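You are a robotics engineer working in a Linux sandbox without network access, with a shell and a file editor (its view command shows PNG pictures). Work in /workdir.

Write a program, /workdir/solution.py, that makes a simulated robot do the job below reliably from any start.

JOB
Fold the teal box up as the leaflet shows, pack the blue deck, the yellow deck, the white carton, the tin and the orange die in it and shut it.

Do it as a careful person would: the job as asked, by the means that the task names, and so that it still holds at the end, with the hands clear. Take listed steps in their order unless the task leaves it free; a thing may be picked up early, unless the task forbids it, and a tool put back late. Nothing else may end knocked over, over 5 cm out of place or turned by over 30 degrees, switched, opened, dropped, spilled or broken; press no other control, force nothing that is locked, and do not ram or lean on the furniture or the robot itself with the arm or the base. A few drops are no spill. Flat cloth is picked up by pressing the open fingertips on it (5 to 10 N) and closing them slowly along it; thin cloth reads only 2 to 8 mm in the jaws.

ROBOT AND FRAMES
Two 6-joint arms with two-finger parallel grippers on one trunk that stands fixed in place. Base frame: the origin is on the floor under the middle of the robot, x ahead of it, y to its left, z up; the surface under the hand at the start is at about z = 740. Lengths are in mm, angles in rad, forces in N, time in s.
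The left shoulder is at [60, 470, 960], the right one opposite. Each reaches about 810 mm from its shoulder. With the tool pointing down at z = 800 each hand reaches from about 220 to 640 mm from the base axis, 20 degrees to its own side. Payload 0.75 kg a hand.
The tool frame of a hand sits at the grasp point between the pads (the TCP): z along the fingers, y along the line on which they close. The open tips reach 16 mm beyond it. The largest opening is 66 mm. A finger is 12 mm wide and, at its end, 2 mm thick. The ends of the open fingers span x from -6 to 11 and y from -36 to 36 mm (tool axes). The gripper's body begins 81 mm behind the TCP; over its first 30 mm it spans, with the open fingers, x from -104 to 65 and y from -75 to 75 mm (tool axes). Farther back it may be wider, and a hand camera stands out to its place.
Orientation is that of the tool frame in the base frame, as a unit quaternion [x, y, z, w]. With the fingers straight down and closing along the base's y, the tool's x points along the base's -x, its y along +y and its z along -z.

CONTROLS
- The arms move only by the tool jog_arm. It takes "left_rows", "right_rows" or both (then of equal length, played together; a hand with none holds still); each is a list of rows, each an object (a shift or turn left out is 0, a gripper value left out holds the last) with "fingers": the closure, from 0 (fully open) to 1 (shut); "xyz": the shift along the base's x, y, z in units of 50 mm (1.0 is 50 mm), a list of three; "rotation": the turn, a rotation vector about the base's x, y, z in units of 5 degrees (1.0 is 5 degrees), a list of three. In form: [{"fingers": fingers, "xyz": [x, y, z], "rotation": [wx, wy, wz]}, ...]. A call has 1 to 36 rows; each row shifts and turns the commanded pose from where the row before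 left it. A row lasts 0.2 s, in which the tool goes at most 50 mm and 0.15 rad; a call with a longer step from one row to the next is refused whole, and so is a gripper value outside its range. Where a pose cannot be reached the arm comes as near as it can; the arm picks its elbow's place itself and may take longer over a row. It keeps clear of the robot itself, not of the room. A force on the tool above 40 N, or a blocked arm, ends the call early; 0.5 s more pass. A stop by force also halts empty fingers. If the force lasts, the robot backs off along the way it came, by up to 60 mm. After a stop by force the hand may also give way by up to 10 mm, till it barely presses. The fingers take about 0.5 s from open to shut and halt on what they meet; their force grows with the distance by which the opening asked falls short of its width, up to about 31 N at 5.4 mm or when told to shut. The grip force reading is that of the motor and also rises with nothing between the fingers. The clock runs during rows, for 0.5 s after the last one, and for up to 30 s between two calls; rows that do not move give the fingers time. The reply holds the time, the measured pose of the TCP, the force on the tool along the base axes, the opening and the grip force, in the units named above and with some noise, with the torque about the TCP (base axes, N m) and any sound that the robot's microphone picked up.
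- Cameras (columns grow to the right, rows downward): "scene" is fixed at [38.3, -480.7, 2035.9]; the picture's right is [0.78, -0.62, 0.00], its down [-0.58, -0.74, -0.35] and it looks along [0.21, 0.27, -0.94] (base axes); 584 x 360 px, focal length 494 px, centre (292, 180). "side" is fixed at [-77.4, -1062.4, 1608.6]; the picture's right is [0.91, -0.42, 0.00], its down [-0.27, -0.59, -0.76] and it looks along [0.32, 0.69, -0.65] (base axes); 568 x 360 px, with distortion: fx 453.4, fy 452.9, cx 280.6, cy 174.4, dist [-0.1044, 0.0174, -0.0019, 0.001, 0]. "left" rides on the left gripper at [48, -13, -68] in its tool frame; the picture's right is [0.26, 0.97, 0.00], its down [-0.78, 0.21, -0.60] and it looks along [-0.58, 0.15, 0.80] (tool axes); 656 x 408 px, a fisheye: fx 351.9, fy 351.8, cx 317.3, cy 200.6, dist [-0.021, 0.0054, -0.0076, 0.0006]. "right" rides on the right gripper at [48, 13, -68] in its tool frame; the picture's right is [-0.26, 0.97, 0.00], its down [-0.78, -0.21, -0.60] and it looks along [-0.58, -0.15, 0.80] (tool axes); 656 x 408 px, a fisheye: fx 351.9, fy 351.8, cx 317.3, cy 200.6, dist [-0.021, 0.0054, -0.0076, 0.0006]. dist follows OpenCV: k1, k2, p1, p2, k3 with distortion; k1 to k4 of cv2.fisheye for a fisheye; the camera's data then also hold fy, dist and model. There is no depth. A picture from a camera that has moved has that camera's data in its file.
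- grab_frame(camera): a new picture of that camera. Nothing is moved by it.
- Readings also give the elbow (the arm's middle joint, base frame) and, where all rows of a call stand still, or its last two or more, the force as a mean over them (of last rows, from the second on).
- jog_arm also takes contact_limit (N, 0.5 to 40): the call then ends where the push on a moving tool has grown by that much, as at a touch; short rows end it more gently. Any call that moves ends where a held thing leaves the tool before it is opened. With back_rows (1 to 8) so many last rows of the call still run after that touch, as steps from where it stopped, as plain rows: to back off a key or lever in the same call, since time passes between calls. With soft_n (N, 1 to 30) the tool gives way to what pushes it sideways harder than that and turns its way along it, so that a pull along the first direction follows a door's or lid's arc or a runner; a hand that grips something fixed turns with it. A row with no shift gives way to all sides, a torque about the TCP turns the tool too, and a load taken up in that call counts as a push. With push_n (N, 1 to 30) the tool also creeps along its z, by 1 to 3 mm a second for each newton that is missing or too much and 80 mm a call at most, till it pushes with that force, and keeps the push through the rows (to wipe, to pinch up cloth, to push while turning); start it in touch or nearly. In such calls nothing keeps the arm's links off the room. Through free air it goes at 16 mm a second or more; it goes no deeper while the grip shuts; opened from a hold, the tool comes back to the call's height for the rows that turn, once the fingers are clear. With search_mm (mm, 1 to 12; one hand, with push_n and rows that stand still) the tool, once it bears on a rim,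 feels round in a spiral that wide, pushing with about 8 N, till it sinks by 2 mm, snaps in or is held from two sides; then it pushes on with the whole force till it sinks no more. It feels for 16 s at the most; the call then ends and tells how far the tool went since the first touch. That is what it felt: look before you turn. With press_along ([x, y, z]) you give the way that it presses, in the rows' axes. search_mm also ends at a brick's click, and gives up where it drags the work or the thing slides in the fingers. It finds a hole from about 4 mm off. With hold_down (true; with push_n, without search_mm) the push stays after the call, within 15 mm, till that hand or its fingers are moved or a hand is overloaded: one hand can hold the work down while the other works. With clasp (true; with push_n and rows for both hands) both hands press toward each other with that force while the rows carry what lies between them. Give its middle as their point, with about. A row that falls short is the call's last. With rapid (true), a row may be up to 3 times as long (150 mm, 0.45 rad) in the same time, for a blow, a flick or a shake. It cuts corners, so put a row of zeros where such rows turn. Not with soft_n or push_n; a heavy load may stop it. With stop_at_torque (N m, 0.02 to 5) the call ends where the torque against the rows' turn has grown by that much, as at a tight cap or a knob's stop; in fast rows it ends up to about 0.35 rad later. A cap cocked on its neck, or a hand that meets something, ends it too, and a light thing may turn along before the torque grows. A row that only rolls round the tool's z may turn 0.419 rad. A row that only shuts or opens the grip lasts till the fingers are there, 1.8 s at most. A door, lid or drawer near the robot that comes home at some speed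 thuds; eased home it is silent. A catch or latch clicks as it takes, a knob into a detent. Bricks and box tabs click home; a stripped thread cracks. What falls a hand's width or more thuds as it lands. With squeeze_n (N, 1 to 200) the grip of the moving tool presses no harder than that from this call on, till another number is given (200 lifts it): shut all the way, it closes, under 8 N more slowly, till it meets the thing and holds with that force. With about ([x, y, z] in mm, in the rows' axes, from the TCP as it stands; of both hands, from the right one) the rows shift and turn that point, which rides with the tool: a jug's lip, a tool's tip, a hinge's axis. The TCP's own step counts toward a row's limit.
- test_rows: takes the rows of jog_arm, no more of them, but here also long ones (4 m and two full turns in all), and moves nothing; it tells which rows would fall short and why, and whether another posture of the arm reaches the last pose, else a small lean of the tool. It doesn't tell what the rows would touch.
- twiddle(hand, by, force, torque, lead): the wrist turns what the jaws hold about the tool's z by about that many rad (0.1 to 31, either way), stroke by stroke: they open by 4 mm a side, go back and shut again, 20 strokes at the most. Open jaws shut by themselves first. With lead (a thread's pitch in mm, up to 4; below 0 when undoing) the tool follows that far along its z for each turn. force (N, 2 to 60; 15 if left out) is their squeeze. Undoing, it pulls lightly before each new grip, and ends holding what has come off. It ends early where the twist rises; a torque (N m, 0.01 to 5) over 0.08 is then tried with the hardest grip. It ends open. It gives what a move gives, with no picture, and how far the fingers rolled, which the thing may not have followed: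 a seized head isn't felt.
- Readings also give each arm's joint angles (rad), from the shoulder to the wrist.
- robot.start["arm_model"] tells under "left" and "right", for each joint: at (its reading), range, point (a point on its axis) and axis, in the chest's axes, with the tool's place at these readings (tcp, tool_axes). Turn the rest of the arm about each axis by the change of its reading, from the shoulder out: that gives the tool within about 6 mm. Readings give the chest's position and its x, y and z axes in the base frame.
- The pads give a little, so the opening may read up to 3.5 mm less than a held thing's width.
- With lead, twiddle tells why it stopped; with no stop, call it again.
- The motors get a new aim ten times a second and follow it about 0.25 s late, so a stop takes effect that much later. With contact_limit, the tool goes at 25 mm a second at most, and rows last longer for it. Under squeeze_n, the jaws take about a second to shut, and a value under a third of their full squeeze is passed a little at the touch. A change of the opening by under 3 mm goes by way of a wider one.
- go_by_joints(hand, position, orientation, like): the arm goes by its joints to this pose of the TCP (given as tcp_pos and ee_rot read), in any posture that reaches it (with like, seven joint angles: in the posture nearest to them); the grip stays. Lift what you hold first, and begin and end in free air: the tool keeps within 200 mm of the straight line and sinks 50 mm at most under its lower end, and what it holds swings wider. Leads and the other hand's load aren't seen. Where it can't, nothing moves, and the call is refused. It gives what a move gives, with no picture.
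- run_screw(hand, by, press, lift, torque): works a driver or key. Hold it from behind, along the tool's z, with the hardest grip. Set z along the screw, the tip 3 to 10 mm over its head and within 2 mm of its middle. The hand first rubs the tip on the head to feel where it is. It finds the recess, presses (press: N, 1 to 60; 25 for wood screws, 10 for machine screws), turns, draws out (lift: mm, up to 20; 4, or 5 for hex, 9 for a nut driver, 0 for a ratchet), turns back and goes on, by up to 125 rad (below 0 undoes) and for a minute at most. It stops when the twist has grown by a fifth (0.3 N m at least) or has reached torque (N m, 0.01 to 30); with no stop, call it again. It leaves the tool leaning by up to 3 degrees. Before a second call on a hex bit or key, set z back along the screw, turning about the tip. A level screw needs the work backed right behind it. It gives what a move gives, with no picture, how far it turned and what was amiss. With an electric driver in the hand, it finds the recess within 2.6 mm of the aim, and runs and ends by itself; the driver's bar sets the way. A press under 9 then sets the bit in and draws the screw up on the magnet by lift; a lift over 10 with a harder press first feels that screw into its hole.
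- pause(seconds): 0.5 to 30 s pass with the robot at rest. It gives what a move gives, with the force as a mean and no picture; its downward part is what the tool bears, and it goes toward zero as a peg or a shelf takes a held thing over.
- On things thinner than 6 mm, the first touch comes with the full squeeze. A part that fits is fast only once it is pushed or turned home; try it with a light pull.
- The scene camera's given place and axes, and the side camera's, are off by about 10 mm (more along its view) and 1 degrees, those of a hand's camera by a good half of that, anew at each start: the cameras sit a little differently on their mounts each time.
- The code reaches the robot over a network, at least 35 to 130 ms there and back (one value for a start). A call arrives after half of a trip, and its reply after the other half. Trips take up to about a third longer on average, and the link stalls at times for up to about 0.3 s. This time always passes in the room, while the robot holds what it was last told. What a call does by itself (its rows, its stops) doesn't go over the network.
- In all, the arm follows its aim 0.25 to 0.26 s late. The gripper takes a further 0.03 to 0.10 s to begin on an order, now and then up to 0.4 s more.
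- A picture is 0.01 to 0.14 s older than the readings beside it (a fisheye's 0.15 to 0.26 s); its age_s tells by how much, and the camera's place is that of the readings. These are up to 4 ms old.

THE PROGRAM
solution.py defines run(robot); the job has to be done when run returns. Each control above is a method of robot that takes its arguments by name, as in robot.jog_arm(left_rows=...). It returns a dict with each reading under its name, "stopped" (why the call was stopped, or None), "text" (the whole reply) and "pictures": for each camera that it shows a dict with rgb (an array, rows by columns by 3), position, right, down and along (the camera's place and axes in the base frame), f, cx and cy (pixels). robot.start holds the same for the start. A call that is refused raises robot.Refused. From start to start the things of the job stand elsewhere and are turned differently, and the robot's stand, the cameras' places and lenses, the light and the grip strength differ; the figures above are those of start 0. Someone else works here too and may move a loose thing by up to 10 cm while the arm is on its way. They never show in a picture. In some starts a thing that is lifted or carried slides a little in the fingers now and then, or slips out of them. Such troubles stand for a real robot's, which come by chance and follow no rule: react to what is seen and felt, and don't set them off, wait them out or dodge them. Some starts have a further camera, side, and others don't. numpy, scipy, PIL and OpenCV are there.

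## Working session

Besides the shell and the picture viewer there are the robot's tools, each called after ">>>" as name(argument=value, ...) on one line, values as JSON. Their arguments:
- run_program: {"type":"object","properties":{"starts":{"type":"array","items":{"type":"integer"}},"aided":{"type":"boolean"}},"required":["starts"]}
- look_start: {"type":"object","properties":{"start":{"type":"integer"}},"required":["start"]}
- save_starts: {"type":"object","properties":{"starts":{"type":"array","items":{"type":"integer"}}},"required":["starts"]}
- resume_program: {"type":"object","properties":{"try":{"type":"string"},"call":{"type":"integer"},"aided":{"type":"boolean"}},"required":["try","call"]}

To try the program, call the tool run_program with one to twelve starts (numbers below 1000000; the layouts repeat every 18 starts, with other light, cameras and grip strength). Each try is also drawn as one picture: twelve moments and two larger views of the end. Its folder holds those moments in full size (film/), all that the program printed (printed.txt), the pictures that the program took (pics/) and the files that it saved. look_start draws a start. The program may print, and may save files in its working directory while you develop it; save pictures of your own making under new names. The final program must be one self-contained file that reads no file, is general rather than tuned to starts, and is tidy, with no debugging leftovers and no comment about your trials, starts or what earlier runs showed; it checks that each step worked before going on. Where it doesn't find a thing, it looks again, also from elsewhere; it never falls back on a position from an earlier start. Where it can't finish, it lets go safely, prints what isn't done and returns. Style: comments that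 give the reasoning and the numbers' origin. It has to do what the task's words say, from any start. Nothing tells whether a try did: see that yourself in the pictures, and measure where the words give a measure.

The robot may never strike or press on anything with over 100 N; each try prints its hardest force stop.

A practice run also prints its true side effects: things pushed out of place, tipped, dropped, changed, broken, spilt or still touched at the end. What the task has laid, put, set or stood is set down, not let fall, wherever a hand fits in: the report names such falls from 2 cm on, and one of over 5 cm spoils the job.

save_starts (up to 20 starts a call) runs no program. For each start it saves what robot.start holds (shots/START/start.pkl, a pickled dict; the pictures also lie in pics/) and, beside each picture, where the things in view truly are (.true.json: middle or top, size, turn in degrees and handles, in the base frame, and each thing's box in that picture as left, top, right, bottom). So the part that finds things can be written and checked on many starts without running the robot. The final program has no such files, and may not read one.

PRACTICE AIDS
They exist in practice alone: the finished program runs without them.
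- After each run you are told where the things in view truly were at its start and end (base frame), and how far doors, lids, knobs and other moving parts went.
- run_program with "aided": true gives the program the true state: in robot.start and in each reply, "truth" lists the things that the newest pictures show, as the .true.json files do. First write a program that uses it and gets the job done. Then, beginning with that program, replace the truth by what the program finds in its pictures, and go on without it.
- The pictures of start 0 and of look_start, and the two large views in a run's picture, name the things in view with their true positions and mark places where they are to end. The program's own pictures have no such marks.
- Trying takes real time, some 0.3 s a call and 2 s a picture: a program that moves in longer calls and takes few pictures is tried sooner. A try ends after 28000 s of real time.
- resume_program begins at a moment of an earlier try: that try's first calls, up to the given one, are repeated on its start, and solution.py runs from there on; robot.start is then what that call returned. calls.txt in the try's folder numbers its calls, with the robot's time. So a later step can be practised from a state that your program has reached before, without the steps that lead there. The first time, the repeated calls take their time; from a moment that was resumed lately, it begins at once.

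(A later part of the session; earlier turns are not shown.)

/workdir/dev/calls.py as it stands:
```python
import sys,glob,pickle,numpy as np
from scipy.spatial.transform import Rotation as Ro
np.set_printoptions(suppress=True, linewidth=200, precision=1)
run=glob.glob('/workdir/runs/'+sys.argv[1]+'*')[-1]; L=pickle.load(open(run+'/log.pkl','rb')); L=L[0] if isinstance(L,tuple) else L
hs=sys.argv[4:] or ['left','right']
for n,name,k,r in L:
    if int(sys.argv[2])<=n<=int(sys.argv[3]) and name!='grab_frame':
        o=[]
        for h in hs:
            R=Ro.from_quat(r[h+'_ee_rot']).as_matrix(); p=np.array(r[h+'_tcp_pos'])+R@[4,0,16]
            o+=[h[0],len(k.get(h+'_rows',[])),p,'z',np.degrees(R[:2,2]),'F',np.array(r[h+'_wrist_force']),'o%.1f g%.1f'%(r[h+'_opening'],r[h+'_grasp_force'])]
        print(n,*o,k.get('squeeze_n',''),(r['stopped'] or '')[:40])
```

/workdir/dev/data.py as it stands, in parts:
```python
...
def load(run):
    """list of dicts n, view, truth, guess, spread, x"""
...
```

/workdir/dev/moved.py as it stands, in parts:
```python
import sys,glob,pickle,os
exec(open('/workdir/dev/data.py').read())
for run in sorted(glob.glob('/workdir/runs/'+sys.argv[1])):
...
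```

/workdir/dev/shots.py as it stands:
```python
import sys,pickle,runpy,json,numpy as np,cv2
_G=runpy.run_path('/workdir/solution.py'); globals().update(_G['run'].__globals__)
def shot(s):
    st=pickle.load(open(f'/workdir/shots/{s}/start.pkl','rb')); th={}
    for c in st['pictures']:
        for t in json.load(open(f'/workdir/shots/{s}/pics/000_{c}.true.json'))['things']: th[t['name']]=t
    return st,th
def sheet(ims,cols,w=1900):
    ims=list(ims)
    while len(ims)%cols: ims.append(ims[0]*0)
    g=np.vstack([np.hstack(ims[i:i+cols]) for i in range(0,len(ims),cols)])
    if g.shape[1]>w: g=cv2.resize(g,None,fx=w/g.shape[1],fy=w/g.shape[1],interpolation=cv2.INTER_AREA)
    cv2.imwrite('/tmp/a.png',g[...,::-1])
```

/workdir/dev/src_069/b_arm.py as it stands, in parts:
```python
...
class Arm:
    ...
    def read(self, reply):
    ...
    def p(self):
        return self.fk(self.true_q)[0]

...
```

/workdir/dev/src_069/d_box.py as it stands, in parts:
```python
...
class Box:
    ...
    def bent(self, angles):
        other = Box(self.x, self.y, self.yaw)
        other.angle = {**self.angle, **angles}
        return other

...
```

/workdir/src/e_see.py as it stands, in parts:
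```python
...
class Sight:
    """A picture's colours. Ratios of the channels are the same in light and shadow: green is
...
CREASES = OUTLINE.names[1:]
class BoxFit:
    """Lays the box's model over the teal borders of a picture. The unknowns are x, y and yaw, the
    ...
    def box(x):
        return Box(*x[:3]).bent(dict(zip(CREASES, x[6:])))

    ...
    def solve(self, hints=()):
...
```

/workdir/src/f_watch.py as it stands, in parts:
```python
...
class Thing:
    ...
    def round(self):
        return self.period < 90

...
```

```bash
cd /workdir; cat src/b_arm.py src/c_rig.py; cat dev/devtools.py; cat exp/all.py
```

```text
# ---------------------------------------------------------------- arms

TIP = vec(4.0, 0.0, 16.0)     # middle of the fingers' end edges in the tool frame
TIP_HALF = 5.3                # half the length of such an edge
OPEN = 66.0
# Per joint: the lag that friction leaves behind the command (rad), the droop for each
# metre of the wrist's lever (rad), and the stiffness (N m per rad).
PLAY = vec(5.5, 11.3, 9.0, 3.5, 3.0, 7.0) * 1e-3
DROOP = vec(0.0, -0.045, -0.05, 0.0, 0.0, 0.0)
STIFF = vec(200.0, 270.0, 270.0, 100.0, 100.0, 50.0)


class Pose:
    """Where the fingertips are to go: place, axes, opening, push (N) and mm a row."""

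    def __init__(self, p, R, opening=None, push=(0, 0, 0), step=30.0):
        self.p, self.R, self.opening = np.array(p, float), R, opening
        self.push, self.step = np.array(push, float), step

    def clears_stand(self):
        """Whether the gripper's body and the wrist keep off the robot's own stand."""
        corners = [(x, y * s, -97) for x, y in ((-104, 20), (-40, 75), (10, 75), (65, 25)) for s in (-1, 1)]
        body, wrist = self.p + np.array(corners) @ self.R.T, self.p - 216 * self.R[:, 2]
        return np.all((body[:, 0] > 186) | (body[:, 2] > 885)) and (wrist[0] > 198 or wrist[2] > 960)


class Arm:
    """One arm. Poses are those of the fingertips, and true ones as far as pictures tell."""

    def __init__(self, name, start):
        model = start["arm_model"][name]
        self.name = name
        self.joints = [i for i, (low, high) in enumerate(model["range"]) if high > low]
        chest = np.array(start["chest position"], float)
        self.zero = np.array(model["at"])[self.joints]
        self.limits = np.array(model["range"])[self.joints]
        self.points = np.array(model["point"])[self.joints] + chest
        self.axes = np.array([unit(model["axis"][i]) for i in self.joints])
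        self.R0 = Rotation.from_matrix(np.array(model["tool_axes"]).T).as_matrix()
        self.p0 = np.array(model["tcp"]) + chest + self.R0 @ TIP
        self.shoulder = self.points[1]
        self.offset = np.zeros(6)     # true joint angles less the read ones
        self.slack = np.zeros(6)      # where each joint's command stands within its play
        self.push = np.zeros(3)
        self.opening_asked = OPEN
        self.camera_at = self.camera_axes = None
        self.read(start)
        self.order = self.q - self.droop(self.q)

    def chain(self, q):
        """Place and axes of the fingertips, and each joint's place and axis."""
        R, t = np.eye(3), np.zeros(3)
        axes, points = np.empty((6, 3)), np.empty((6, 3))
        for i in range(6):
            axes[i], points[i] = R @ self.axes[i], R @ self.points[i] + t
            R = R @ exp_rot(self.axes[i] * (q[i] - self.zero[i]))
            t = points[i] - R @ self.points[i]
        return R @ self.p0 + t, R @ self.R0, points, axes

    def fk(self, q):
        """Place and axes of the fingertips, and the Jacobian (mm and rad for each rad)."""
        p, R, points, axes = self.chain(q)
        return p, R, np.vstack([np.cross(axes, p - points).T, axes.T])

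    def balls(self):
        """Centres and radii of balls that hold the arm."""
        p, R, points, _ = self.chain(self.true_q)
        hand = [((0, s * (self.opening / 2 + d / 4), -d), 9 + d / 3) for s in (1, -1) for d in (0, 10, 25, 45, 70)]
        hand += [((x, y, -112), 38) for x, y in ((-80, 0), (-40, 0), (0, 0), (45, 0), (0, 50), (0, -50))]
        links = np.linspace([points[1], points[2], p - 216 * R[:, 2]], [points[2], p - 216 * R[:, 2], p - 130 * R[:, 2]], 9)
        return [(p + R @ c, r) for c, r in hand] + [(c, 65) for c in links.reshape(-1, 3)]

    def ik(self, p, R, q):
        """Joint angles near q for a pose, or None where it is out of reach."""
        q = np.array(q, float)
        for _ in range(60):
            p1, R1, J = self.fk(q)
            e = np.r_[p - p1, 200 * log_rot(R @ R1.T)]
            if np.abs(e).max() < 0.01:
                return q
            J[3:] *= 200
            d = np.linalg.solve(J.T @ J + 9 * np.eye(6), J.T @ e)
            q += d * min(1.0, 0.4 / np.abs(d).max())
        return None

    def droop(self, q):
        p, R, J = self.fk(q)
        return DROOP * (J[2] - np.cross(J[3:].T, 216 * R[:, 2])[:, 2]) / 1000

    def read(self, reply):
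        n = self.name
        self.read_R = Rotation.from_quat(reply[n + "_ee_rot"]).as_matrix()
        self.read_tcp = np.array(reply[n + "_tcp_pos"], float)
        q = np.array(reply[n + "_joint angles"])[self.joints]
        fine = self.ik(self.read_tcp + self.read_R @ TIP, self.read_R, q)
        self.q = q if fine is None else fine
        self.opening = reply[n + "_opening"]
        self.force = np.array(reply[n + "_wrist_force"], float)
        self.grip = reply[n + "_grasp_force"]

    @property
    def step(self):
        """What the arm was last told."""
        return self.order, self.slack, self.opening_asked, self.push

    @step.setter
    def step(self, step):
        self.order, self.slack, self.opening_asked, self.push = step

    @property
    def true_q(self):
        return self.q + self.offset

    @property
    def p(self):
        return self.fk(self.true_q)[0]

    @property
    def R(self):
        return self.fk(self.true_q)[1]

    def give(self, q, push):
        """How far the command has to lie beyond q for the fingertips to push so."""
        return self.fk(q)[2][:3].T @ push / 1000 / STIFF

    def plan(self, poses, begin=None, q=None, margin=0.0):
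        """Per row: the joints' command, their slack, the opening and the push."""
        if q is None:
            q = self.true_q if begin is None else self.ik(begin.p, begin.R, self.true_q)
        if q is None:
            raise Failed(f"the {self.name} arm can't reach {begin.p.round()}")
        p, R, _ = self.fk(q)
        slack, opening, push, steps = self.slack, self.opening_asked, self.push, []
        for to in poses:
            w = log_rot(to.R @ R.T)
            wanted = opening if to.opening is None else to.opening
            # The TCP and the wrist sweep farther than the tips in a turn.
            n = int(np.ceil(max(np.linalg.norm(to.p - p) / to.step, 1,
                                np.linalg.norm(w) / min(0.11, 0.02 * to.step))))
            for s in np.arange(1, n + 1) / n:
                q1 = self.ik(p + s * (to.p - p), exp_rot(s * w) @ R, q)
                if q1 is None or not self.within(q1 - self.offset, margin):
                    raise Failed(f"the {self.name} arm can't reach {to.p.round()}")
                # A joint that reverses first has to cross its play.
                slack = np.clip(slack + 8 * (q1 - q), -PLAY, PLAY)
                q, f = q1, push + s * (to.push - push)
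                order = q - self.offset - self.droop(q) + slack + self.give(q, f)
                steps.append((order, slack, opening + s * (wanted - opening), f))
            p, R, opening, push = to.p, to.R, wanted, to.push
        return steps

    def split(self, steps):
        """The same way with no row over the robot's limits of 50 mm and 0.15 rad."""
        short, before = [], self.order
        for order, *others in steps:
            (p, R, _), (p1, R1, _) = self.fk(before), self.fk(order)
            n = int(max(np.linalg.norm(p1 - R1 @ TIP - p + R @ TIP) / 48, np.linalg.norm(log_rot(R1 @ R.T)) / 0.145)) + 1
            short += [(before + (order - before) * (k + 1) / n, *others) for k in range(n)]
            before = order
        return short

    def postures(self, pose):
        """The joint angles, with the elbow up and the wrist not flipped, that reach a pose."""
        d = pose.p - self.shoulder
        for roll in (-2.0, 0.0, 2.0):
            q = self.ik(pose.p, pose.R, np.r_[self.heading(d), 0.3, 1.4, 0.0, 1.4, roll])
            if q is not None and abs(q[3]) < 1.9:
                q[5] = wrap(q[5], 2 * np.pi)
                if self.within(q - self.offset):
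                    return q
        return None

    def raised(self, q, z):
        """The posture with the tips brought up to z, or as far toward it as the arm allows."""
        p, R, _ = self.fk(q)
        for rise in np.linspace(0, z - p[2], 7)[1:] if z > p[2] else ():
            q1 = self.ik(p + rise * EZ, R, q)
            if q1 is None or not self.within(q1 - self.offset, 0.08):
                break
            q = q1
        return q

    def heading(self, d):
        ahead = self.p0 - self.shoulder
        return self.zero[0] + self.axes[0, 2] * wrap(np.arctan2(d[1], d[0]) - np.arctan2(ahead[1], ahead[0]), 2 * np.pi)

    def reaches(self, poses, margin=0.02):
        """Whether the arm can get to the first pose and go on from there through the others."""
        q = self.postures(poses[0])
        try:
            return (q is not None and all(p.clears_stand() for p in poses)
                    and bool(self.plan([Pose(p.p, p.R, step=60) for p in poses], q=q, margin=margin)))
        except Failed:
            return False

    def within(self, q, margin=0.0):
        """Whether the elbow and the wrist are well bent, and no joint is at its end."""
        return q[2] > 0.4 + 2 * margin and q[4] > 0.17 + margin and np.all(
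            (q > self.limits[:, 0] + 0.04 + margin) & (q < self.limits[:, 1] - 0.04 - margin))

    def rows(self, steps):
        p, R, _ = self.fk(self.order)
        rows = []
        for order, _, opening, _ in steps:
            p1, R1, _ = self.fk(order)
            rows.append({"xyz": (((p1 - R1 @ TIP) - (p - R @ TIP)) / 50).tolist(),
                         "rotation": (np.degrees(log_rot(R1 @ R.T)) / 5).tolist(),
                         "fingers": float(np.clip(1 - opening / OPEN, 0, 1))})
            p, R = p1, R1
        return rows

    def halt(self):
        """After a stop the command stands where it just holds the arm."""
        self.step = self.q - self.droop(self.true_q), np.zeros(6), self.opening_asked, np.zeros(3)

    def settle(self, gain=0.8):
        """In free air the joints tell where the command must stand. Rows are steps from there."""
        self.order = self.order + gain * (self.q - self.droop(self.true_q) + self.slack + self.give(self.true_q, self.push) - self.order)


class Rig:
    """The robot: both arms and the cameras."""

    def __init__(self, robot):
        self.robot = robot
        self.arms = {h: Arm(h, robot.start) for h in HANDS}
        self.scene_shift = np.zeros(6)
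        self.clicks = 0
        for h, arm in self.arms.items():
            view = View(h, robot.start["pictures"][h])
            arm.camera_at = arm.read_R.T @ (view.pos - arm.read_tcp) - TIP
            arm.camera_axes = view.R @ arm.read_R
            calibrate_mount(arm, view)

    def call(self, name, **args):
        reply = getattr(self.robot, name)(**args)
        if "left_tcp_pos" in reply:
            for arm in self.arms.values():
                arm.read(reply)
        self.clicks += reply["text"].partition("heard:")[2].partition("\n")[0].count("click")
        return reply

    def play(self, plans, loaded=False, **options):
        """Runs planned rows (hand -> steps). Returns why the robot stopped, if it did. Card that
        leaves the fingers ends a call too; the rows then go on, unless the hand is loaded."""
        for _ in range(40):
            plans = {h: self.arms[h].split(steps) for h, steps in plans.items()}
            count = max(len(steps) for steps in plans.values())
            plans = {h: steps + steps[-1:] * (count - len(steps)) for h, steps in plans.items()}
            rows = {h + "_rows": self.arms[h].rows(steps[:36]) for h, steps in plans.items()}
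            reply = self.call("jog_arm", **rows, **options)
            why = reply["stopped"] or ("fell short" if "short" in reply["text"] else None)
            for h, steps in plans.items():
                self.arms[h].step = steps[:36][-1]
            done = 36
            if why:
                # A stop takes the push off both hands. One that held the work down has to do so again.
                holds = {h: [arm.step] for h, arm in self.arms.items() if h not in plans and arm.push.any()}
                for arm in self.arms.values():
                    arm.halt()
                if loaded or "held thing" not in why:
                    if holds:
                        self.play(holds)
                    return why
                done = min(int(re.search(r"row (\d+)", why + " row 1").group(1)), count - 1)
                plans.update({h: steps * count for h, steps in holds.items()})
            if done >= count:
                return None
            plans = {h: steps[done:] for h, steps in plans.items()}
        raise Failed("the arms are stopped again and again")

    def move(self, hand, poses, begin=None, rest=1, **options):
        steps = self.arms[hand].plan(poses, begin)
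        return self.play({hand: steps + steps[-1:] * rest}, **options)

    def go(self, hand, poses, within=None):
        """A move through free air, corrected till the fingertips are so near their aim."""
        arm = self.arms[hand]
        self.move(hand, poses)
        arm.settle()
        end = poses[-1]
        for _ in range(4 if within else 0):
            if np.linalg.norm(arm.p - end.p) < within:
                break
            # The joints' friction acts alike only when the hand comes in the same way again.
            self.move(hand, [Pose(end.p + 12 * unit(poses[-2].p - end.p), end.R, step=12), end])
            arm.settle(1.0)

    def travel(self, hand, poses, clear=75.0, within=None):
        """Goes to the first pose by way of the joints, with the tips so far over the table, and
        then on through the others."""
        arm, first = self.arms[hand], poses[0]
        a, b = arm.true_q, arm.postures(first)
        if b is None:
            raise Failed(f"the {hand} arm can't reach {first.p.round()}")
        count = int(np.abs(b - a).max() / 0.3) + 1
        way = []
        for s in np.arange(count + 1) / count:
            p, R, _ = arm.fk(arm.raised(a + s * (b - a), TABLE + clear))
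            way.append(Pose(p, R, first.opening if s else None, step=45))
        self.go(hand, way + poses, within)

    def look(self, name):
        view = View(name, self.call("grab_frame", camera=name)["pictures"][name])
        if name in HANDS:
            arm = self.arms[name]
            view.tips, view.tool, view.opening = arm.p, arm.R, arm.opening
            view.pos, view.R = arm.p + arm.R @ arm.camera_at, arm.camera_axes @ arm.R.T
        else:
            view.move(self.scene_shift)
        view.balls = [ball for hand, arm in self.arms.items() if hand != name for ball in arm.balls()]
        return view


def finger_edges(opening, side):
    """Outline of a finger's end as its camera sees it (from the tips, tool axes): a point on
    the outer edge, the two corners of the end, a point on the inner edge."""
    y = opening / 2
    return np.array([[8.0, y + 8.5, -13.0], [5.3, y, 0], [-5.2, y, 0], [-8.4, y, -15.0]]) * [1, side, 1]


def calibrate_mount(arm, view):
    """The camera sits some mm off on its mount: its place follows from the fingertips."""
    light = np.minimum(view.rgb.max(2), 110).astype(float)
    starts, ends, signs = [], [], []
    for side in (-1, 1):
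        edge = finger_edges(arm.opening, side)
        for a, b in zip(edge[:-1], edge[1:]):
            for s in np.linspace(0.15, 0.85, 10):
                starts.append(a + s * (b - a))
                ends.append(starts[-1] + unit(b - a))
                signs.append(-side)

    def seen(at):
        a, b = (view.pixels((np.array(p) - at) @ arm.camera_axes.T) for p in (starts, ends))
        d = (b - a) / np.linalg.norm(b - a, axis=1)[:, None]
        return a, np.column_stack([d[:, 1], -d[:, 0]]) * np.array(signs)[:, None]

    blurred = cv2.GaussianBlur(light, (0, 0), 2)
    best, top = None, -np.inf
    for shift in np.mgrid[-12:12.1:1, -12:12.1:1, -9:9.1:3].reshape(3, -1).T:
        uv, n = seen(arm.camera_at + shift)
        score = np.nansum(np.minimum(sample(blurred, uv + 3 * n) - sample(blurred, uv - 3 * n), 40))
        if score > top:
            best, top = arm.camera_at + shift, score
    for reach in (7, 4, 3):
        uv, n = seen(best)
        steps = np.arange(-reach, reach + 0.1, 0.5)
        profile = np.nan_to_num(sample(light, uv[:, None] + n[:, None] * steps[:, None]))
        at, height, _ = peak(gaussian_filter1d(profile, 2, axis=1, order=1), steps)
        ok, found = height > 2, uv + n * at[:, None]
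        fit = least_squares(lambda x: ((seen(x)[0] - found) * n).sum(1)[ok], best, loss="cauchy")
        best = fit.x
    arm.camera_at = best


import pickle, os, time
np.set_printoptions(suppress=True, linewidth=200, precision=1)
TN={'front wall':'front','wall top':'top','inner wall':'inner','back wall':'back','lid':'lid','lid flap':'flap','left side':'side1','right side':'side-1','left front ear':'front ear1','right front ear':'front ear-1','left back ear':'back ear1','right back ear':'back ear-1','left lid wing':'wing1','right lid wing':'wing-1'}
SH={'front':'F','top':'T','inner':'I','back':'B','lid':'L','flap':'P','side1':'s+','side-1':'s-','front ear1':'fe+','front ear-1':'fe-','back ear1':'be+','back ear-1':'be-','wing1':'w+','wing-1':'w-'}
_I=lambda v:','.join('%d'%round(x) for x in v)
_out=[]
def dbg(*a): _out.append(' '.join(str(x) for x in a)+' ')
def say(*a): _out.append(' '.join(str(x) for x in a)+'\n')
def _flush(): open('trace.txt','w').write(''.join(_out))
class Spy:
    """counts calls, keeps the truth"""
    def __init__(s,robot,n=0):
        s._r=robot; s.n=n; s.start=robot.start; s.truth={}; s.Refused=robot.Refused; s.log=[]; s.views=[]; s.fresh=set(); s.take(robot.start); s.t=0; s.said={}
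    def take(s,r):
        if 'truth' in r and r.get('pictures'):
            s.fresh=set()
            for t in r['truth']: s.truth[t['name']]=t; s.fresh.add(t['name'])
    def __getattr__(s,name):
        def f(**k):
            s.n+=1; r=getattr(s._r,name)(**k); s.take(r); s.t=r.get('time',s.t)
            extra=[l for l in r['text'].split('\n') if not l.startswith(('left_','right_','chest','time','taken','stops so','left joints','right joints','truth'))]
            extra=[l[:120] for l in extra if l and not l.startswith(('stopped','stops so'))]
            if extra or r['stopped']: say('  !!',s.n,re.sub(r'stopped in |the | hand|; the commanded.*','',r['stopped'] or '')[:70],*extra)
            s.log.append((s.n,name,k,{a:b for a,b in r.items() if a!='pictures'}))
            return r
        return f
def true_angles(spy):
    return {TN[n[9:]]:t["now"] for n,t in spy.truth.items() if n[9:] in TN and n in spy.fresh}
def save(job,name):
    r=job.rig.robot; keep=job.sight,getattr(job,'fit',None); job.rig.robot=job.sight=job.fit=None
    cols=[t.colour for t in job.things]
    for t in job.things: t.colour=None
    pickle.dump((r.n,r.truth,job),open(f'ck_{name}.pkl','wb')); job.rig.robot=r; job.sight,job.fit=keep
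    for t,c in zip(job.things,cols): t.colour=c
    say('==',name,r.n,'t=%d'%r.t); _flush()
def resume(robot,path):
    n,truth,job=pickle.load(open('/workdir/runs/'+path,'rb'))
    spy=job.rig.robot=Spy(robot,n); spy.truth={**truth,**spy.truth}
    old=job.things; job.things=things()
    for t,u in zip(job.things,old): t.foot,t.yaw=u.foot,u.yaw
    for a in job.rig.arms.values(): a.read(robot.start)
    return job
import sys,types
_m=types.ModuleType('sol'); sys.modules['sol']=_m
for _n,_c in list(globals().items()):
    if isinstance(_c,type) and _c.__module__==__name__: _c.__module__='sol'; setattr(_m,_n,_c)
_look=Rig.look
def _look2(rig,name):
    v=_look(rig,name); spy=rig.robot; d={k:x for k,x in v.__dict__.items() if k!='rgb'}
    spy.views.append(dict(n=spy.n,view=pickle.loads(pickle.dumps(d)),truth={n:spy.truth[n] for n in spy.fresh})); return v
Rig.look=_look2
_solve=BoxFit.solve
def _solve2(fit,hints=()):
    _solve(fit,hints)
    if _spy: _spy[0].views[-1].update(guess=fit.guess,spread=fit.spread,hints=hints,x=fit.x)
    return fit
BoxFit.solve=_solve2; _spy=[]
def _line(job,h):
    spy=job.rig.robot; a=job.rig.arms[h]
    return f'[{spy.n}{h[0]} '+_I(job.box.local(a.p))+' o%.0f'%a.opening
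def _truth_words(job):
    spy=job.rig.robot; A={k:v for k,v in true_angles(spy).items() if abs(v-spy.said.get(k,0))>=3}; spy.said.update(A); t=spy.truth.get('teal box')
    return [*((_I([*t['centre'][:2],wrap(t['yaw']-180)]),*(['t%d'%t['tilt']] if t['tilt']>1 else [])) if 'teal box' in spy.fresh else ()),*['%s=%d'%(SH[k],round(v)) for k,v in A.items()]]
NOTES=True
def _note(job,h):
    if 'MOCK' in globals(): return
    if NOTES and job.rig.robot.truth: job.rig.look(h)
    say(_line(job,h),'F'+_I(job.rig.arms[h].force@job.box.R),'|',*(_truth_words(job) if NOTES else ()),']')
_see=Watch.see
def _see2(job,h,*a,**k):
    before=job.box; ok=_see(job,h,*a,**k); spy=job.rig.robot; f=job.fit; b=f.box(f.x)
    if 'teal box' in spy.fresh:
        t=spy.truth['teal box']; e=b.place-[*t['centre'][:2],wrap(t['yaw']-180)]
        w=['e'+_I(e),*['%s%+d'%(SH[c],round(b.angle[c]-v)) for c,v in true_angles(spy).items() if abs(b.angle[c]-v)>5],'|',*_truth_words(job)]
    else: w=[_I(b.place),*['%s=%d'%(SH[c],round(v)) for c,v in b.angle.items() if abs(v-spy.said.get(c,0))>=4]]; spy.said.update({c:v for c,v in b.angle.items() if abs(v-spy.said.get(c,0))>=4})
    say(_line(job,h),'SEE' if ok else 'BLIND','%.2f/%d'%(f.share,f.found),'dz%.0f'%f.x[3],*w,']'); return ok
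_locate=Watch.locate
def _locate2(job,thing,reach,**k):
    ok=_locate(job,thing,reach,**k); spy=job.rig.robot; t=spy.truth.get(thing.name) if thing.name in spy.fresh else None
    dbg('<%s %.2f'%(thing.name.split()[0][:4],job.share),_I([*job.box.local(thing.foot)[:2],wrap(thing.yaw-job.box.yaw,thing.period)]) if reach!=170 else '',*(['e'+_I([*(thing.foot[:2]-t['centre'][:2]),0 if thing.round else wrap(thing.yaw-t['yaw'],thing.period)])+(' tilt%d'%t['tilt'] if t['tilt']>2 else '')] if t else []),'>'); return ok
Watch.locate=_locate2
Watch.see=_see2; Watch.note=_note
def begin(robot):
    spy=Spy(robot); _spy[:]=[spy]; return Job(Rig(spy))
def steps(job,*names):
    r=job.rig.robot; _spy[:]=[r]
    try:
        for n in names:
            if callable(n): n(job); continue
            if 'MOCK' in globals(): getattr(job,n)()
            else: job.attempt(getattr(job,n),[c for s,c,_ in STEPS if s.__name__==n][0])
            save(job,n)
    except Failed as e:
        if 'MOCK' in globals(): raise
        say('FAILED',e); print('FAILED',n,e)
    finally:
        _flush(); pickle.dump((r.log,r.views),open('log.pkl','wb'))

ALL=('calibrate','make_room','side_walls','ears','front_wall','back_ears','raise_lid','wings','flap','set_down','pack','shut','finish')
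def run(robot):
    steps(begin(robot),*ALL)
```

```bash
cd /workdir; for d in runs/073_start{24,100,47,122,33,52,71,205} runs/074_start{309,260,444,553,721,816}; do echo "#### $d"; sed -n '/== pack/,/== shut/p' $d/trace.txt | sed 1d | grep -v "== shut" | head -9 | cut -c1-130 | tail -n +2; done
```

```text
#### runs/073_start24
[381l -31,148,121 o66 SEE 0.93/789 dz-1 e4,-4,0 be+-7 | 342,-52,-1 B=91 L=49 be+=93 ]
[389l -32,50,85 o38 F-1,6,4 | 340,-54,-1 B=87 P=100 L=73 be+=90 ]
[392l -30,44,64 o39 F-3,9,3 | 341,-55,-1 P=109 L=80 ]
[395l -32,58,44 o42 F1,-2,9 | 341,-56,-1 P=87 L=93 ]
[399l -22,70,252 o66 SEE 0.91/1240 dz-2 e6,1,0 | 341,-56,-1 ]
#### runs/073_start100
[393l -33,152,120 o66 SEE 0.94/856 dz-1 e5,4,1 be+-5 | 341,-62,-1 B=91 L=49 be+=93 ]
[400l -31,49,83 o39 F-2,5,3 | 339,-62,-1 B=85 P=103 L=76 ]
[403l -31,39,64 o40 F0,3,2 | 339,-63,-1 P=119 L=80 ]
[406l -33,55,44 o41 F1,-1,14 | 340,-64,-1 B=90 P=90 L=90 ]
[410l -25,65,248 o66 SEE 0.91/1296 dz-2 e6,5,0 w-+5 | 340,-64,-1 be+=90 ]
#### runs/073_start47
[386l -34,153,121 o66 SEE 0.90/1114 dz3 e7,-8,0 | 346,-55,-1 B=91 L=54 ]
[393l -33,45,85 o39 F-2,8,2 | 344,-55,0 B=86 P=116 L=75 ]
[396l -32,43,62 o39 F-3,7,2 | 346,-56,0 L=81 ]
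[399l -32,50,56 o43 F-2,2,17 | 346,-57,0 P=91 L=86 ]
[403l -21,54,250 o66 SEE 0.92/1380 dz-2 e3,-3,-1 | 345,-54,0 B=89 L=91 ]
#### runs/073_start122
[384l -30,149,122 o66 SEE 0.93/956 dz-2 e0,3,0 | 346,-59,0 B=91 L=48 ]
[392l -33,46,85 o38 F-2,4,3 | 346,-61,0 B=87 P=106 L=70 ]
[395l -31,43,63 o38 F-2,8,3 | 346,-62,0 L=81 ]
[398l -33,58,39 o42 F1,-1,3 | 346,-64,0 P=86 L=94 ]
[402l -23,60,244 o66 SEE 0.90/1580 dz-3 e3,6,1 | 346,-64,0 ]
#### runs/073_start33
[364l -30,143,122 o65 SEE 0.93/944 dz-2 e4,5,1 | 349,-52,0 B=91 L=48 ]
[372l -33,46,87 o38 F-1,2,2 | 348,-55,1 B=86 P=100 L=71 ]
[375l -32,40,64 o39 F-2,6,2 | 348,-57,1 L=81 ]
[378l -32,58,40 o42 F1,0,3 | 349,-58,1 P=86 L=93 ]
[382l -15,70,247 o66 SEE 0.89/1512 dz-2 e3,2,-1 | 349,-58,1 ]
#### runs/073_start52
[402l -31,152,122 o66 SEE 0.98/1002 dz1 e7,-6,1 be+-6 | 346,-83,-2 be-=90 L=50 B=91 be+=90 ]
[410l -29,46,86 o38 F0,4,4 | 347,-86,-2 P=109 L=76 B=85 ]
  !! 412 row 8 (left): held thing left tool
[414l -28,42,69 o38 F-1,7,4 | 348,-88,-3 P=112 ]
  !! 415 row 10 (left): held thing left tool
[418l -33,57,43 o42 F0,0,11 | 347,-89,-2 P=87 L=93 ]
[422l -51,122,225 o66 SEE 0.91/1218 dz-3 e8,-6,1 be+-5 | 347,-89,-2 ]
#### runs/073_start71
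[381l -33,150,122 o66 SEE 0.92/971 dz2 e7,-4,0 | 339,-53,0 B=91 L=48 be+=93 ]
[388l -30,44,88 o38 F0,2,3 | 339,-58,0 B=84 P=102 L=74 be-=89 ]
[391l -29,40,64 o39 F-2,7,2 | 340,-60,0 P=108 L=80 ]
[394l -31,57,41 o42 F2,-1,2 | 342,-62,1 P=86 L=94 ]
[398l -26,72,258 o66 SEE 0.93/1282 dz-2 e4,1,-1 w++6 | 342,-62,1 B=88 be+=90 ]
#### runs/073_start205
[403l -31,153,121 o66 SEE 0.98/1079 dz0 e0,-9,-2 | 350,-48,0 B=91 L=52 ]
[409l -31,46,85 o38 F-1,4,3 | 349,-49,0 be-=89 B=85 P=106 L=75 ]
[412l -31,41,63 o38 F-3,8,4 | 349,-50,1 P=116 L=81 ]
[415l -32,56,44 o42 F0,2,11 | 350,-50,1 B=90 P=90 L=90 ]
[419l -24,61,255 o66 SEE 0.90/1354 dz-2 e1,-4,-1 | 350,-50,1 ]
#### runs/074_start309
[348l -31,78,46 o0 F-6,10,26 | 351,-85,1 ]
[352r -28,-79,44 o0 F-3,-5,6 | 351,-85,1 B=90 be+=90 ]
[356l -34,145,121 o66 SEE 0.83/915 dz1 e1,-8,-1 be+-7 | 355,-77,1 L=42 ]
[362l -32,44,86 o38 F-1,2,2 | 354,-85,2 B=86 P=100 L=72 ]
[365l -33,40,63 o38 F-3,9,3 | 355,-86,2 L=82 ]
[368l -34,57,38 o42 F0,0,3 | 356,-88,2 P=86 L=94 ]
[373l -41,130,226 o66 SEE 0.92/1376 dz-1 e0,-11,-1 L-6 be+-6 | 356,-88,2 ]
#### runs/074_start260
[366l -32,78,45 o0 F-2,2,24 | 349,-57,-1 ]
[370r -28,-79,44 o0 F-5,-11,12 | 349,-57,-1 B=91 ]
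[374l -35,143,121 o66 SEE 0.84/801 dz-1 e4,-4,1 be--5 P-14 be+-8 | 352,-46,-1 be-=95 L=40 be+=95 ]
[380l -34,43,87 o38 F0,3,2 | 353,-55,1 I=97 be-=90 B=85 P=94 L=75 ]
[383l -31,42,62 o39 F-3,7,2 | 354,-57,1 L=82 ]
[386l -33,56,41 o42 F2,-1,3 | 355,-58,1 P=86 L=94 ]
[391l -27,68,252 o66 SEE 0.92/1570 dz-2 e1,2,0 | 355,-58,1 be+=90 ]
#### runs/074_start444
[388l -32,76,49 o0 F-7,10,29 | 351,-57,0 ]
[392r -26,-81,44 o0 F-2,-4,4 | 352,-57,0 B=90 ]
[396l -32,145,121 o66 SEE 0.88/842 dz-2 e-4,-5,-1 be--7 be+-10 | 353,-48,0 T=83 be-=98 L=42 be+=98 ]
[403l -32,46,86 o38 F0,4,4 | 353,-53,1 B=85 be-=89 I=96 P=101 L=75 ]
[406l -31,42,63 o38 F-3,7,2 | 354,-55,1 L=83 ]
[409l -33,55,41 o41 F1,-1,6 | 354,-57,1 B=88 P=86 L=94 ]
[414l -19,69,249 o66 SEE 0.90/1500 dz-2 e-7,0,-1 w-+5 | 354,-57,1 be+=91 ]
#### runs/074_start553
[383l -29,79,46 o0 F0,2,23 | 347,-58,-1 ]
[387r -25,-80,43 o0 F-3,-8,9 | 347,-58,-1 B=91 ]
[391l -33,146,122 o66 SEE 0.82/786 dz2 e7,-5,0 be+-6 | 348,-49,0 L=43 be+=94 ]
[397l -31,45,86 o39 F-1,3,3 | 349,-55,1 P=103 L=76 B=85 ]
[400l -30,43,62 o39 F-4,8,2 | 350,-56,1 L=81 ]
[403l -33,56,41 o42 F0,-1,5 | 352,-58,1 P=86 L=93 ]
[408l -19,67,251 o66 SEE 0.89/1271 dz-3 e-1,0,0 | 351,-57,1 be+=90 ]
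#### runs/074_start721
[398l -31,77,47 o0 F-3,3,25 | 354,-82,-1 ]
[402r -26,-78,44 o0 F-5,-11,12 | 354,-83,-1 B=91 be+=90 ]
[406l -30,143,121 o65 SEE 0.81/856 dz0 e-1,-11,0 be+-10 | 358,-71,0 be-=95 L=42 be+=94 ]
[414l -32,48,83 o39 F-1,5,3 | 357,-79,2 be-=89 B=85 P=94 L=76 ]
[417l -31,39,64 o40 F-1,5,2 | 358,-81,1 P=110 L=80 ]
[420l -33,56,42 o42 F1,-2,5 | 359,-82,1 B=89 P=88 L=92 ]
[425l -46,114,225 o66 SEE 0.89/1284 dz-4 e1,-10,0 be+-7 | 359,-82,1 be+=91 ]
#### runs/074_start816
[411l -29,78,46 o0 F-5,7,23 | 342,-58,-1 ]
[415r -25,-79,44 o0 F-2,-6,8 | 342,-58,-1 B=91 ]
[419l -33,146,122 o66 SEE 0.90/990 dz0 e4,-5,0 be--6 be+-10 | 344,-51,-1 L=42 be-=97 be+=97 ]
[426l -32,45,87 o38 F-1,3,4 | 343,-56,0 B=85 P=102 L=75 be-=89 ]
[429l -31,41,65 o38 F-3,8,4 | 345,-58,0 P=106 L=80 ]
[432l -32,56,43 o42 F2,-2,4 | 345,-60,0 B=88 P=87 L=93 ]
[437l -21,66,256 o66 SEE 0.91/1534 dz-2 e4,2,1 w-+6 | 345,-60,0 be+=91 ]
```

```bash
cd /workdir; cat dev/pic.py | head -30; python3 dev/pic.py 074_start401 439 448 && cp /tmp/a.png /tmp/b.png; python3 dev/calls.py 074_start401 439 448 | cut -c1-200; python3 dev/pic.py 073_start131 375 382
```

```text
# pic.py run callno... : pictures taken at those calls
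import sys,glob,cv2,numpy as np,os,pickle
ims=[]
for a in sys.argv[1:]:
    if 'start' in a:
        run=glob.glob('/workdir/runs/'+a)[0]; log,views=pickle.load(open(run+'/log.pkl','rb'))
        fs=sorted(glob.glob(run+'/pics/*.png'),key=lambda f:int(os.path.basename(f).split('_')[0])); fs=[f for f in fs if '/000_' not in f]
        fs=fs[len(fs)-len(views):]; continue
    i=min(range(len(views)),key=lambda i:abs(views[i]['n']-int(a))); f=fs[i]
    im=cv2.imread(f)
    if 'left' in f or 'right' in f: im=cv2.rotate(im,cv2.ROTATE_180)
    im=(255*(im/255.)**0.75).astype(np.uint8)
    im=cv2.resize(im,(656,408),interpolation=cv2.INTER_CUBIC); cv2.putText(im,run[-10:]+' '+str(views[i]['n']),(4,18),0,.6,(0,255,255),2); ims.append(im)
cols=min(3 if len(ims)!=4 else 2,len(ims))
while len(ims)%cols: ims.append(ims[0]*0)
g=np.vstack([np.hstack(ims[i:i+cols]) for i in range(0,len(ims),cols)])
if g.shape[1]>1600: g=cv2.resize(g,None,fx=1600/g.shape[1],fy=1600/g.shape[1],interpolation=cv2.INTER_AREA)
cv2.imwrite('/tmp/a.png',g)
440 l 13 [331.4 -88.3 943. ] z [  6.3 -39.4] F [-0.2 -0.6  1.8] o38.6 g0.0 r 0 [ 332.2 -184.7  794.9] z [ 3.8 40.1] F [-0.3 -1.3 -1. ] o59.8 g0.1  
441 l 4 [329.9 -85.9 938.4] z [  6.1 -39. ] F [ 0.3 -0.9  2.3] o38.6 g0.0 r 0 [ 332.2 -184.6  795.1] z [ 3.8 40.1] F [-0.4 -1.7 -0.4] o59.8 g0.1  
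442 l 5 [331.8 -85.4 943.5] z [  6.8 -39.3] F [-0.3 -0.7  1.7] o38.6 g0.1 r 0 [ 332.3 -184.4  795.2] z [ 3.9 40.1] F [-0.1 -2.5 -0.6] o59.8 g0.0  
443 l 4 [331.4 -86.8 941.6] z [  6.5 -39.2] F [ 0.2 -0.8  1.4] o38.6 g0.2 r 0 [ 332.3 -184.3  795.3] z [ 3.9 40.1] F [-0.4 -2.  -0.8] o59.8 g0.1  
444 l 3 [331.4 -87.  931.5] z [  6.3 -39.2] F [0.2 1.1 3.2] o38.5 g0.1 r 3 [ 329.3 -184.3  792.3] z [ 3.6 40.2] F [ 1.6 -0.8  2.5] o59.8 g0.5  
445 l 5 [331.9 -84.6 918.2] z [  6.3 -39.1] F [-1.   4.5  4.9] o38.5 g0.1 r 5 [ 329.9 -182.4  793.2] z [ 3.2 40.5] F [-1.8 -3.   1.7] o59.4 g0.1  
446 l 25 [330.3 -53.  852.6] z [  6.8 -39. ] F [-0.2 -1.2  2.9] o38.5 g0.4 r 25 [ 327.4 -182.5  792.3] z [ 3.  40.4] F [ 1.5  0.1 -1.8] o59.9 g0.1  
447 l 9 [332.7 -56.9 835.4] z [  7.4 -39.4] F [-0.4  1.3  4.1] o39.6 g6.1 r 9 [ 326.4 -180.5  794.1] z [ 2.7 40.7] F [ 0.3  0.  -0.3] o59.9 g0.0  
```

View /tmp/b.png

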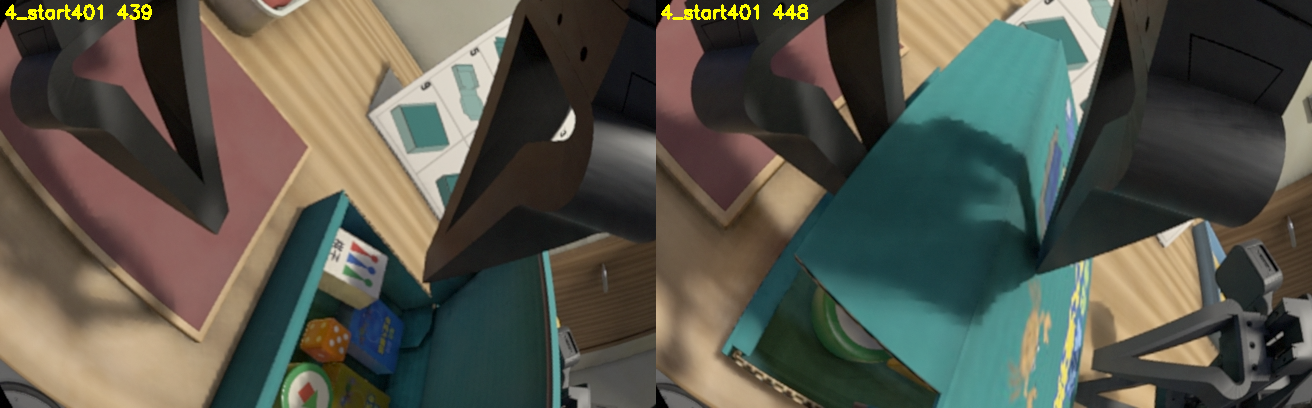

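View /tmp/a.png

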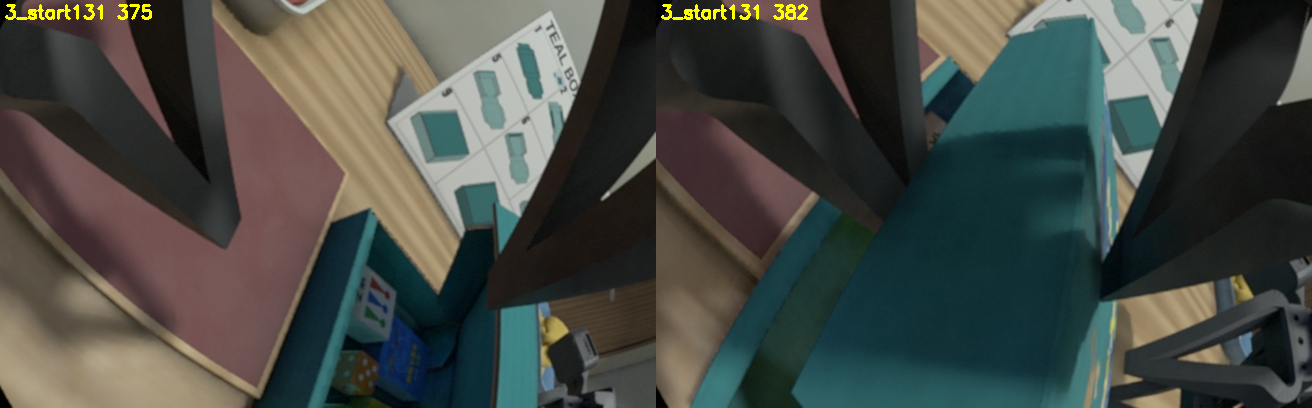

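```bash
cd /workdir; python3 dev/pic.py 074_start23 425 074_start333 390 074_start180 402 074_start401 460; cat dev/data.py
```

```text
exec(open('/workdir/dev/shots.py').read())
import glob,os
def load(run):
    """list of dicts n, view, truth, guess, spread, x"""
    run=sorted(glob.glob('/workdir/runs/'+run))[-1]
    log,views=pickle.load(open(run+'/log.pkl','rb'))
    fs=[f for f in sorted(glob.glob(run+'/pics/*.png'),key=lambda f:int(os.path.basename(f).split('_')[0])) if '/000_' not in f]
    for d,f in zip(views,fs[-len(views):]):
        v=View.__new__(View); v.__dict__.update(d['view']); assert v.name in f
        v.rgb=cv2.imread(f)[...,::-1].copy(); d['view']=v
    return views
def bright(v): return (255*(v.rgb/255.)**.7).astype(np.uint8).copy()
def dots(im,uv,c):
    for u in uv: cv2.circle(im,tuple(np.round(u).astype(int).tolist()),1,c,-1)
def label(im,txt):
    im=cv2.resize(im,(656,408)); cv2.putText(im,txt,(4,20),0,.6,(255,255,255),2); return im
def draw(fit,x,txt=''):
    im=bright(fit.view); im[fit.sight.hidden]//=2
    for u in fit.uv.round().astype(int): im[min(u[1],im.shape[0]-1),min(u[0],im.shape[1]-1)]=(255,255,0)
    dots(im,fit.borders(x)[0],(255,0,0)); return label(im,txt)
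def refit(d): return BoxFit(Sight(d['view']),BoxFit.box(d['guess']),d['spread'])
```

View /tmp/a.png

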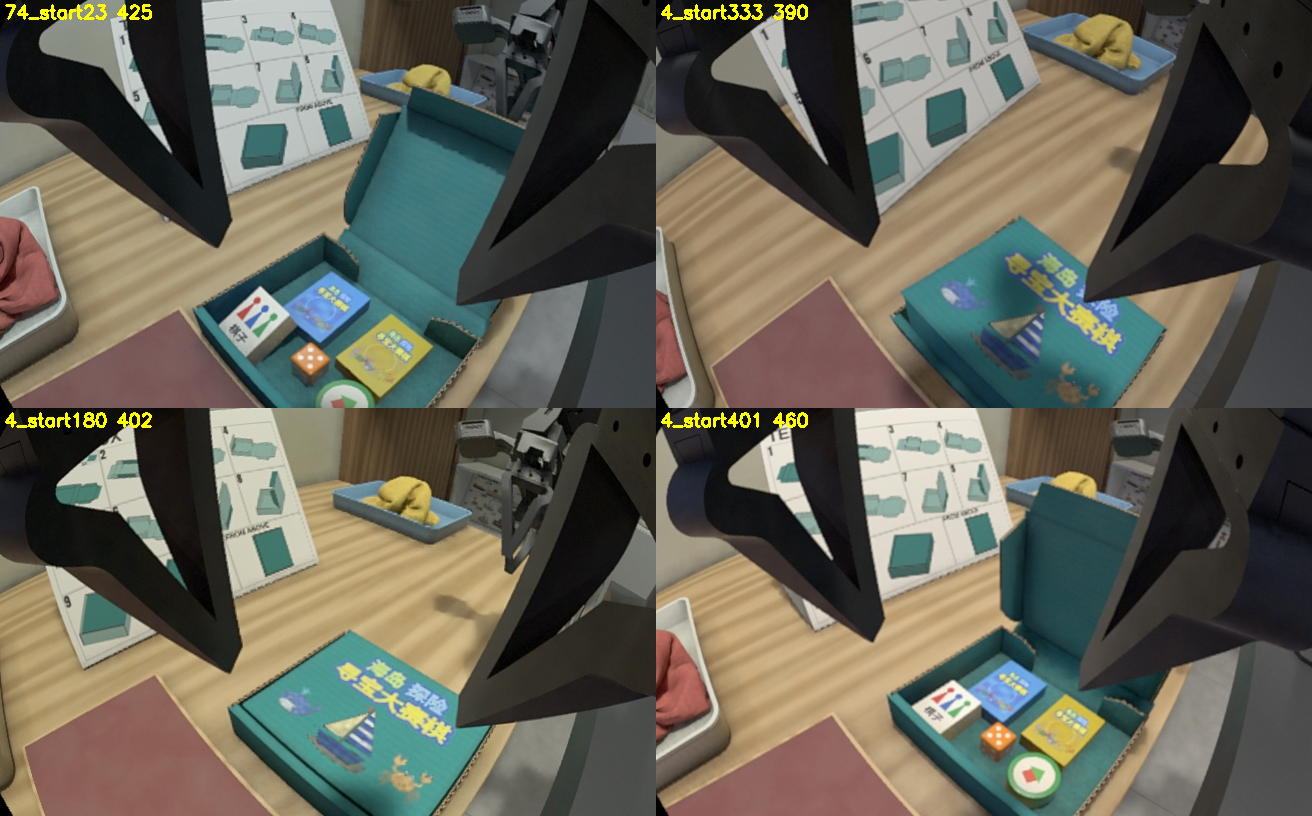

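```bash
cd /workdir; cat > /tmp/t_lid.py <<'EOF'
exec(open('/workdir/dev/data.py').read())
import sys,time
from multiprocessing import Pool
TN={'back wall':'back','lid':'lid','lid flap':'flap'}
ALT=[{"back": 82, "lid": 58, "flap": 66},{"back": 48, "lid": 24, "flap": 56},{"back": 50, "lid": 52, "flap": 56},{"back": 50, "lid": 55, "flap": -20}]
def one(run):
    out=[]
    for d in load(run):
        if 'guess' not in d or d['view'].name!='left': continue
        k=[6+CREASES.index(c) for c in ('back','lid','flap')]
        if abs(d['spread'][k[1]]-14)>.1 or 'teal box' not in d['truth']: continue
        tr=[d['truth'].get('teal box '+n,{}).get('now',np.nan) for n in TN]
        base=BoxFit.box(d['guess']).bent({'back':88,'lid':88,'flap':87}); s=Sight(d['view']); t=time.time()
        fits=[BoxFit(s,b,d['spread']).solve(d['hints']) for b in [base]+[base.bent(a) for a in ALT]]
        f=max(fits,key=lambda f:f.worth)
        e=f.x[k]-tr
        if np.abs(e).max()>7 or fits[0].worth-max(g.worth for g in fits[1:] if g.x[k[0]]+g.x[k[1]]<165 or g is fits[2])<100 and f is fits[0]:
            out.append('%s %d truth %s fit %s %.2f worth %s doubt %s %.0fs'%(run,d['n'],np.round(tr),f.x[k].round(),f.share,[int(g.worth) for g in fits],f.doubt[k].round(1),time.time()-t))
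        if len(out)>2: break
    return out
runs=sorted(os.path.basename(r) for r in glob.glob('/workdir/runs/07[34]_*'))
with Pool(os.cpu_count()) as p:
    for o in p.map(one,runs):
        for l in o: print(l)
EOF
nproc; time OMP_NUM_THREADS=1 python3 /tmp/t_lid.py
```

```text
2Traceback (most recent call last):
  File "/tmp/t_lid.py", line 23, in <module>
    for o in p.map(one,runs):
             ~~~~~^^^^^^^^^^
    return self._map_async(func, iterable, mapstar, chunksize).get()
           ~~~~~~~~~~~~~~~~~~~~~~~~~~~~~~~~~~~~~~~~~~~~~~~~~~~~~~~^^
    raise self._value
    put(task)
    ~~~^^^^^^
    self._send_bytes(_ForkingPickler.dumps(obj))
                     ~~~~~~~~~~~~~~~~~~~~~^^^^^
    cls(buf, protocol).dump(obj)
    ~~~~~~~~~~~~~~~~~~~~~~~^^^^^
_pickle.PicklingError: Can't pickle <function one at 0x7f3cad54d580>: import of module '<run_path>' failed

real	0m0.463s
user	0m0.386s
sys	0m0.048s
```

```bash
cd /workdir; python3 - <<'EOF'
s=open('/tmp/t_lid.py').read()
s=s[:s.index('with Pool')]+"for r in runs[int(sys.argv[1])::2]:\n    for l in one(r): print(l,flush=True)\n"
open('/tmp/t_lid.py','w').write(s)
EOF
(OMP_NUM_THREADS=1 python3 /tmp/t_lid.py 0 > /tmp/l0.txt 2>&1 & OMP_NUM_THREADS=1 python3 /tmp/t_lid.py 1 > /tmp/l1.txt 2>&1; wait); cat /tmp/l0.txt /tmp/l1.txt
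```

```text
073_start131 394 truth [45. 34. 83.] fit [39. 46. 70.] 0.97 worth [357, 508, 753, 759, 654] doubt [2.2 2.1 1.3] 7s
073_start131 425 truth [50. 54. -4.] fit [ 47.  58. -15.] 0.84 worth [272, 231, 478, 485, 630] doubt [2.5 2.6 5.5] 7s
073_start131 453 truth [51. 54. -9.] fit [ 46.  61. -20.] 0.92 worth [51, 8, 227, 461, 619] doubt [2.6 2.6 5.6] 7s
074_start401 460 truth [49. 50. -2.] fit [ 48.  52. -19.] 0.90 worth [398, 336, 602, 514, 754] doubt [2.3 2.3 5.6] 7s
074_start401 497 truth [ 51.  57. -60.] fit [49. 47. 57.] 0.46 worth [-253, -258, -82, -76, -93] doubt [5.6 4.9 3. ] 9s
074_start401 500 truth [ 51.  57. -60.] fit [ 50.  56. -20.] 0.90 worth [103, 25, 339, 343, 374] doubt [5.5 5.2 8. ] 12s
074_start333 390 truth [86. 82. 87.] fit [87. 81. 71.] 0.95 worth [586, 603, -11, -46, -27] doubt [1.5 1.5 1.7] 8s
```

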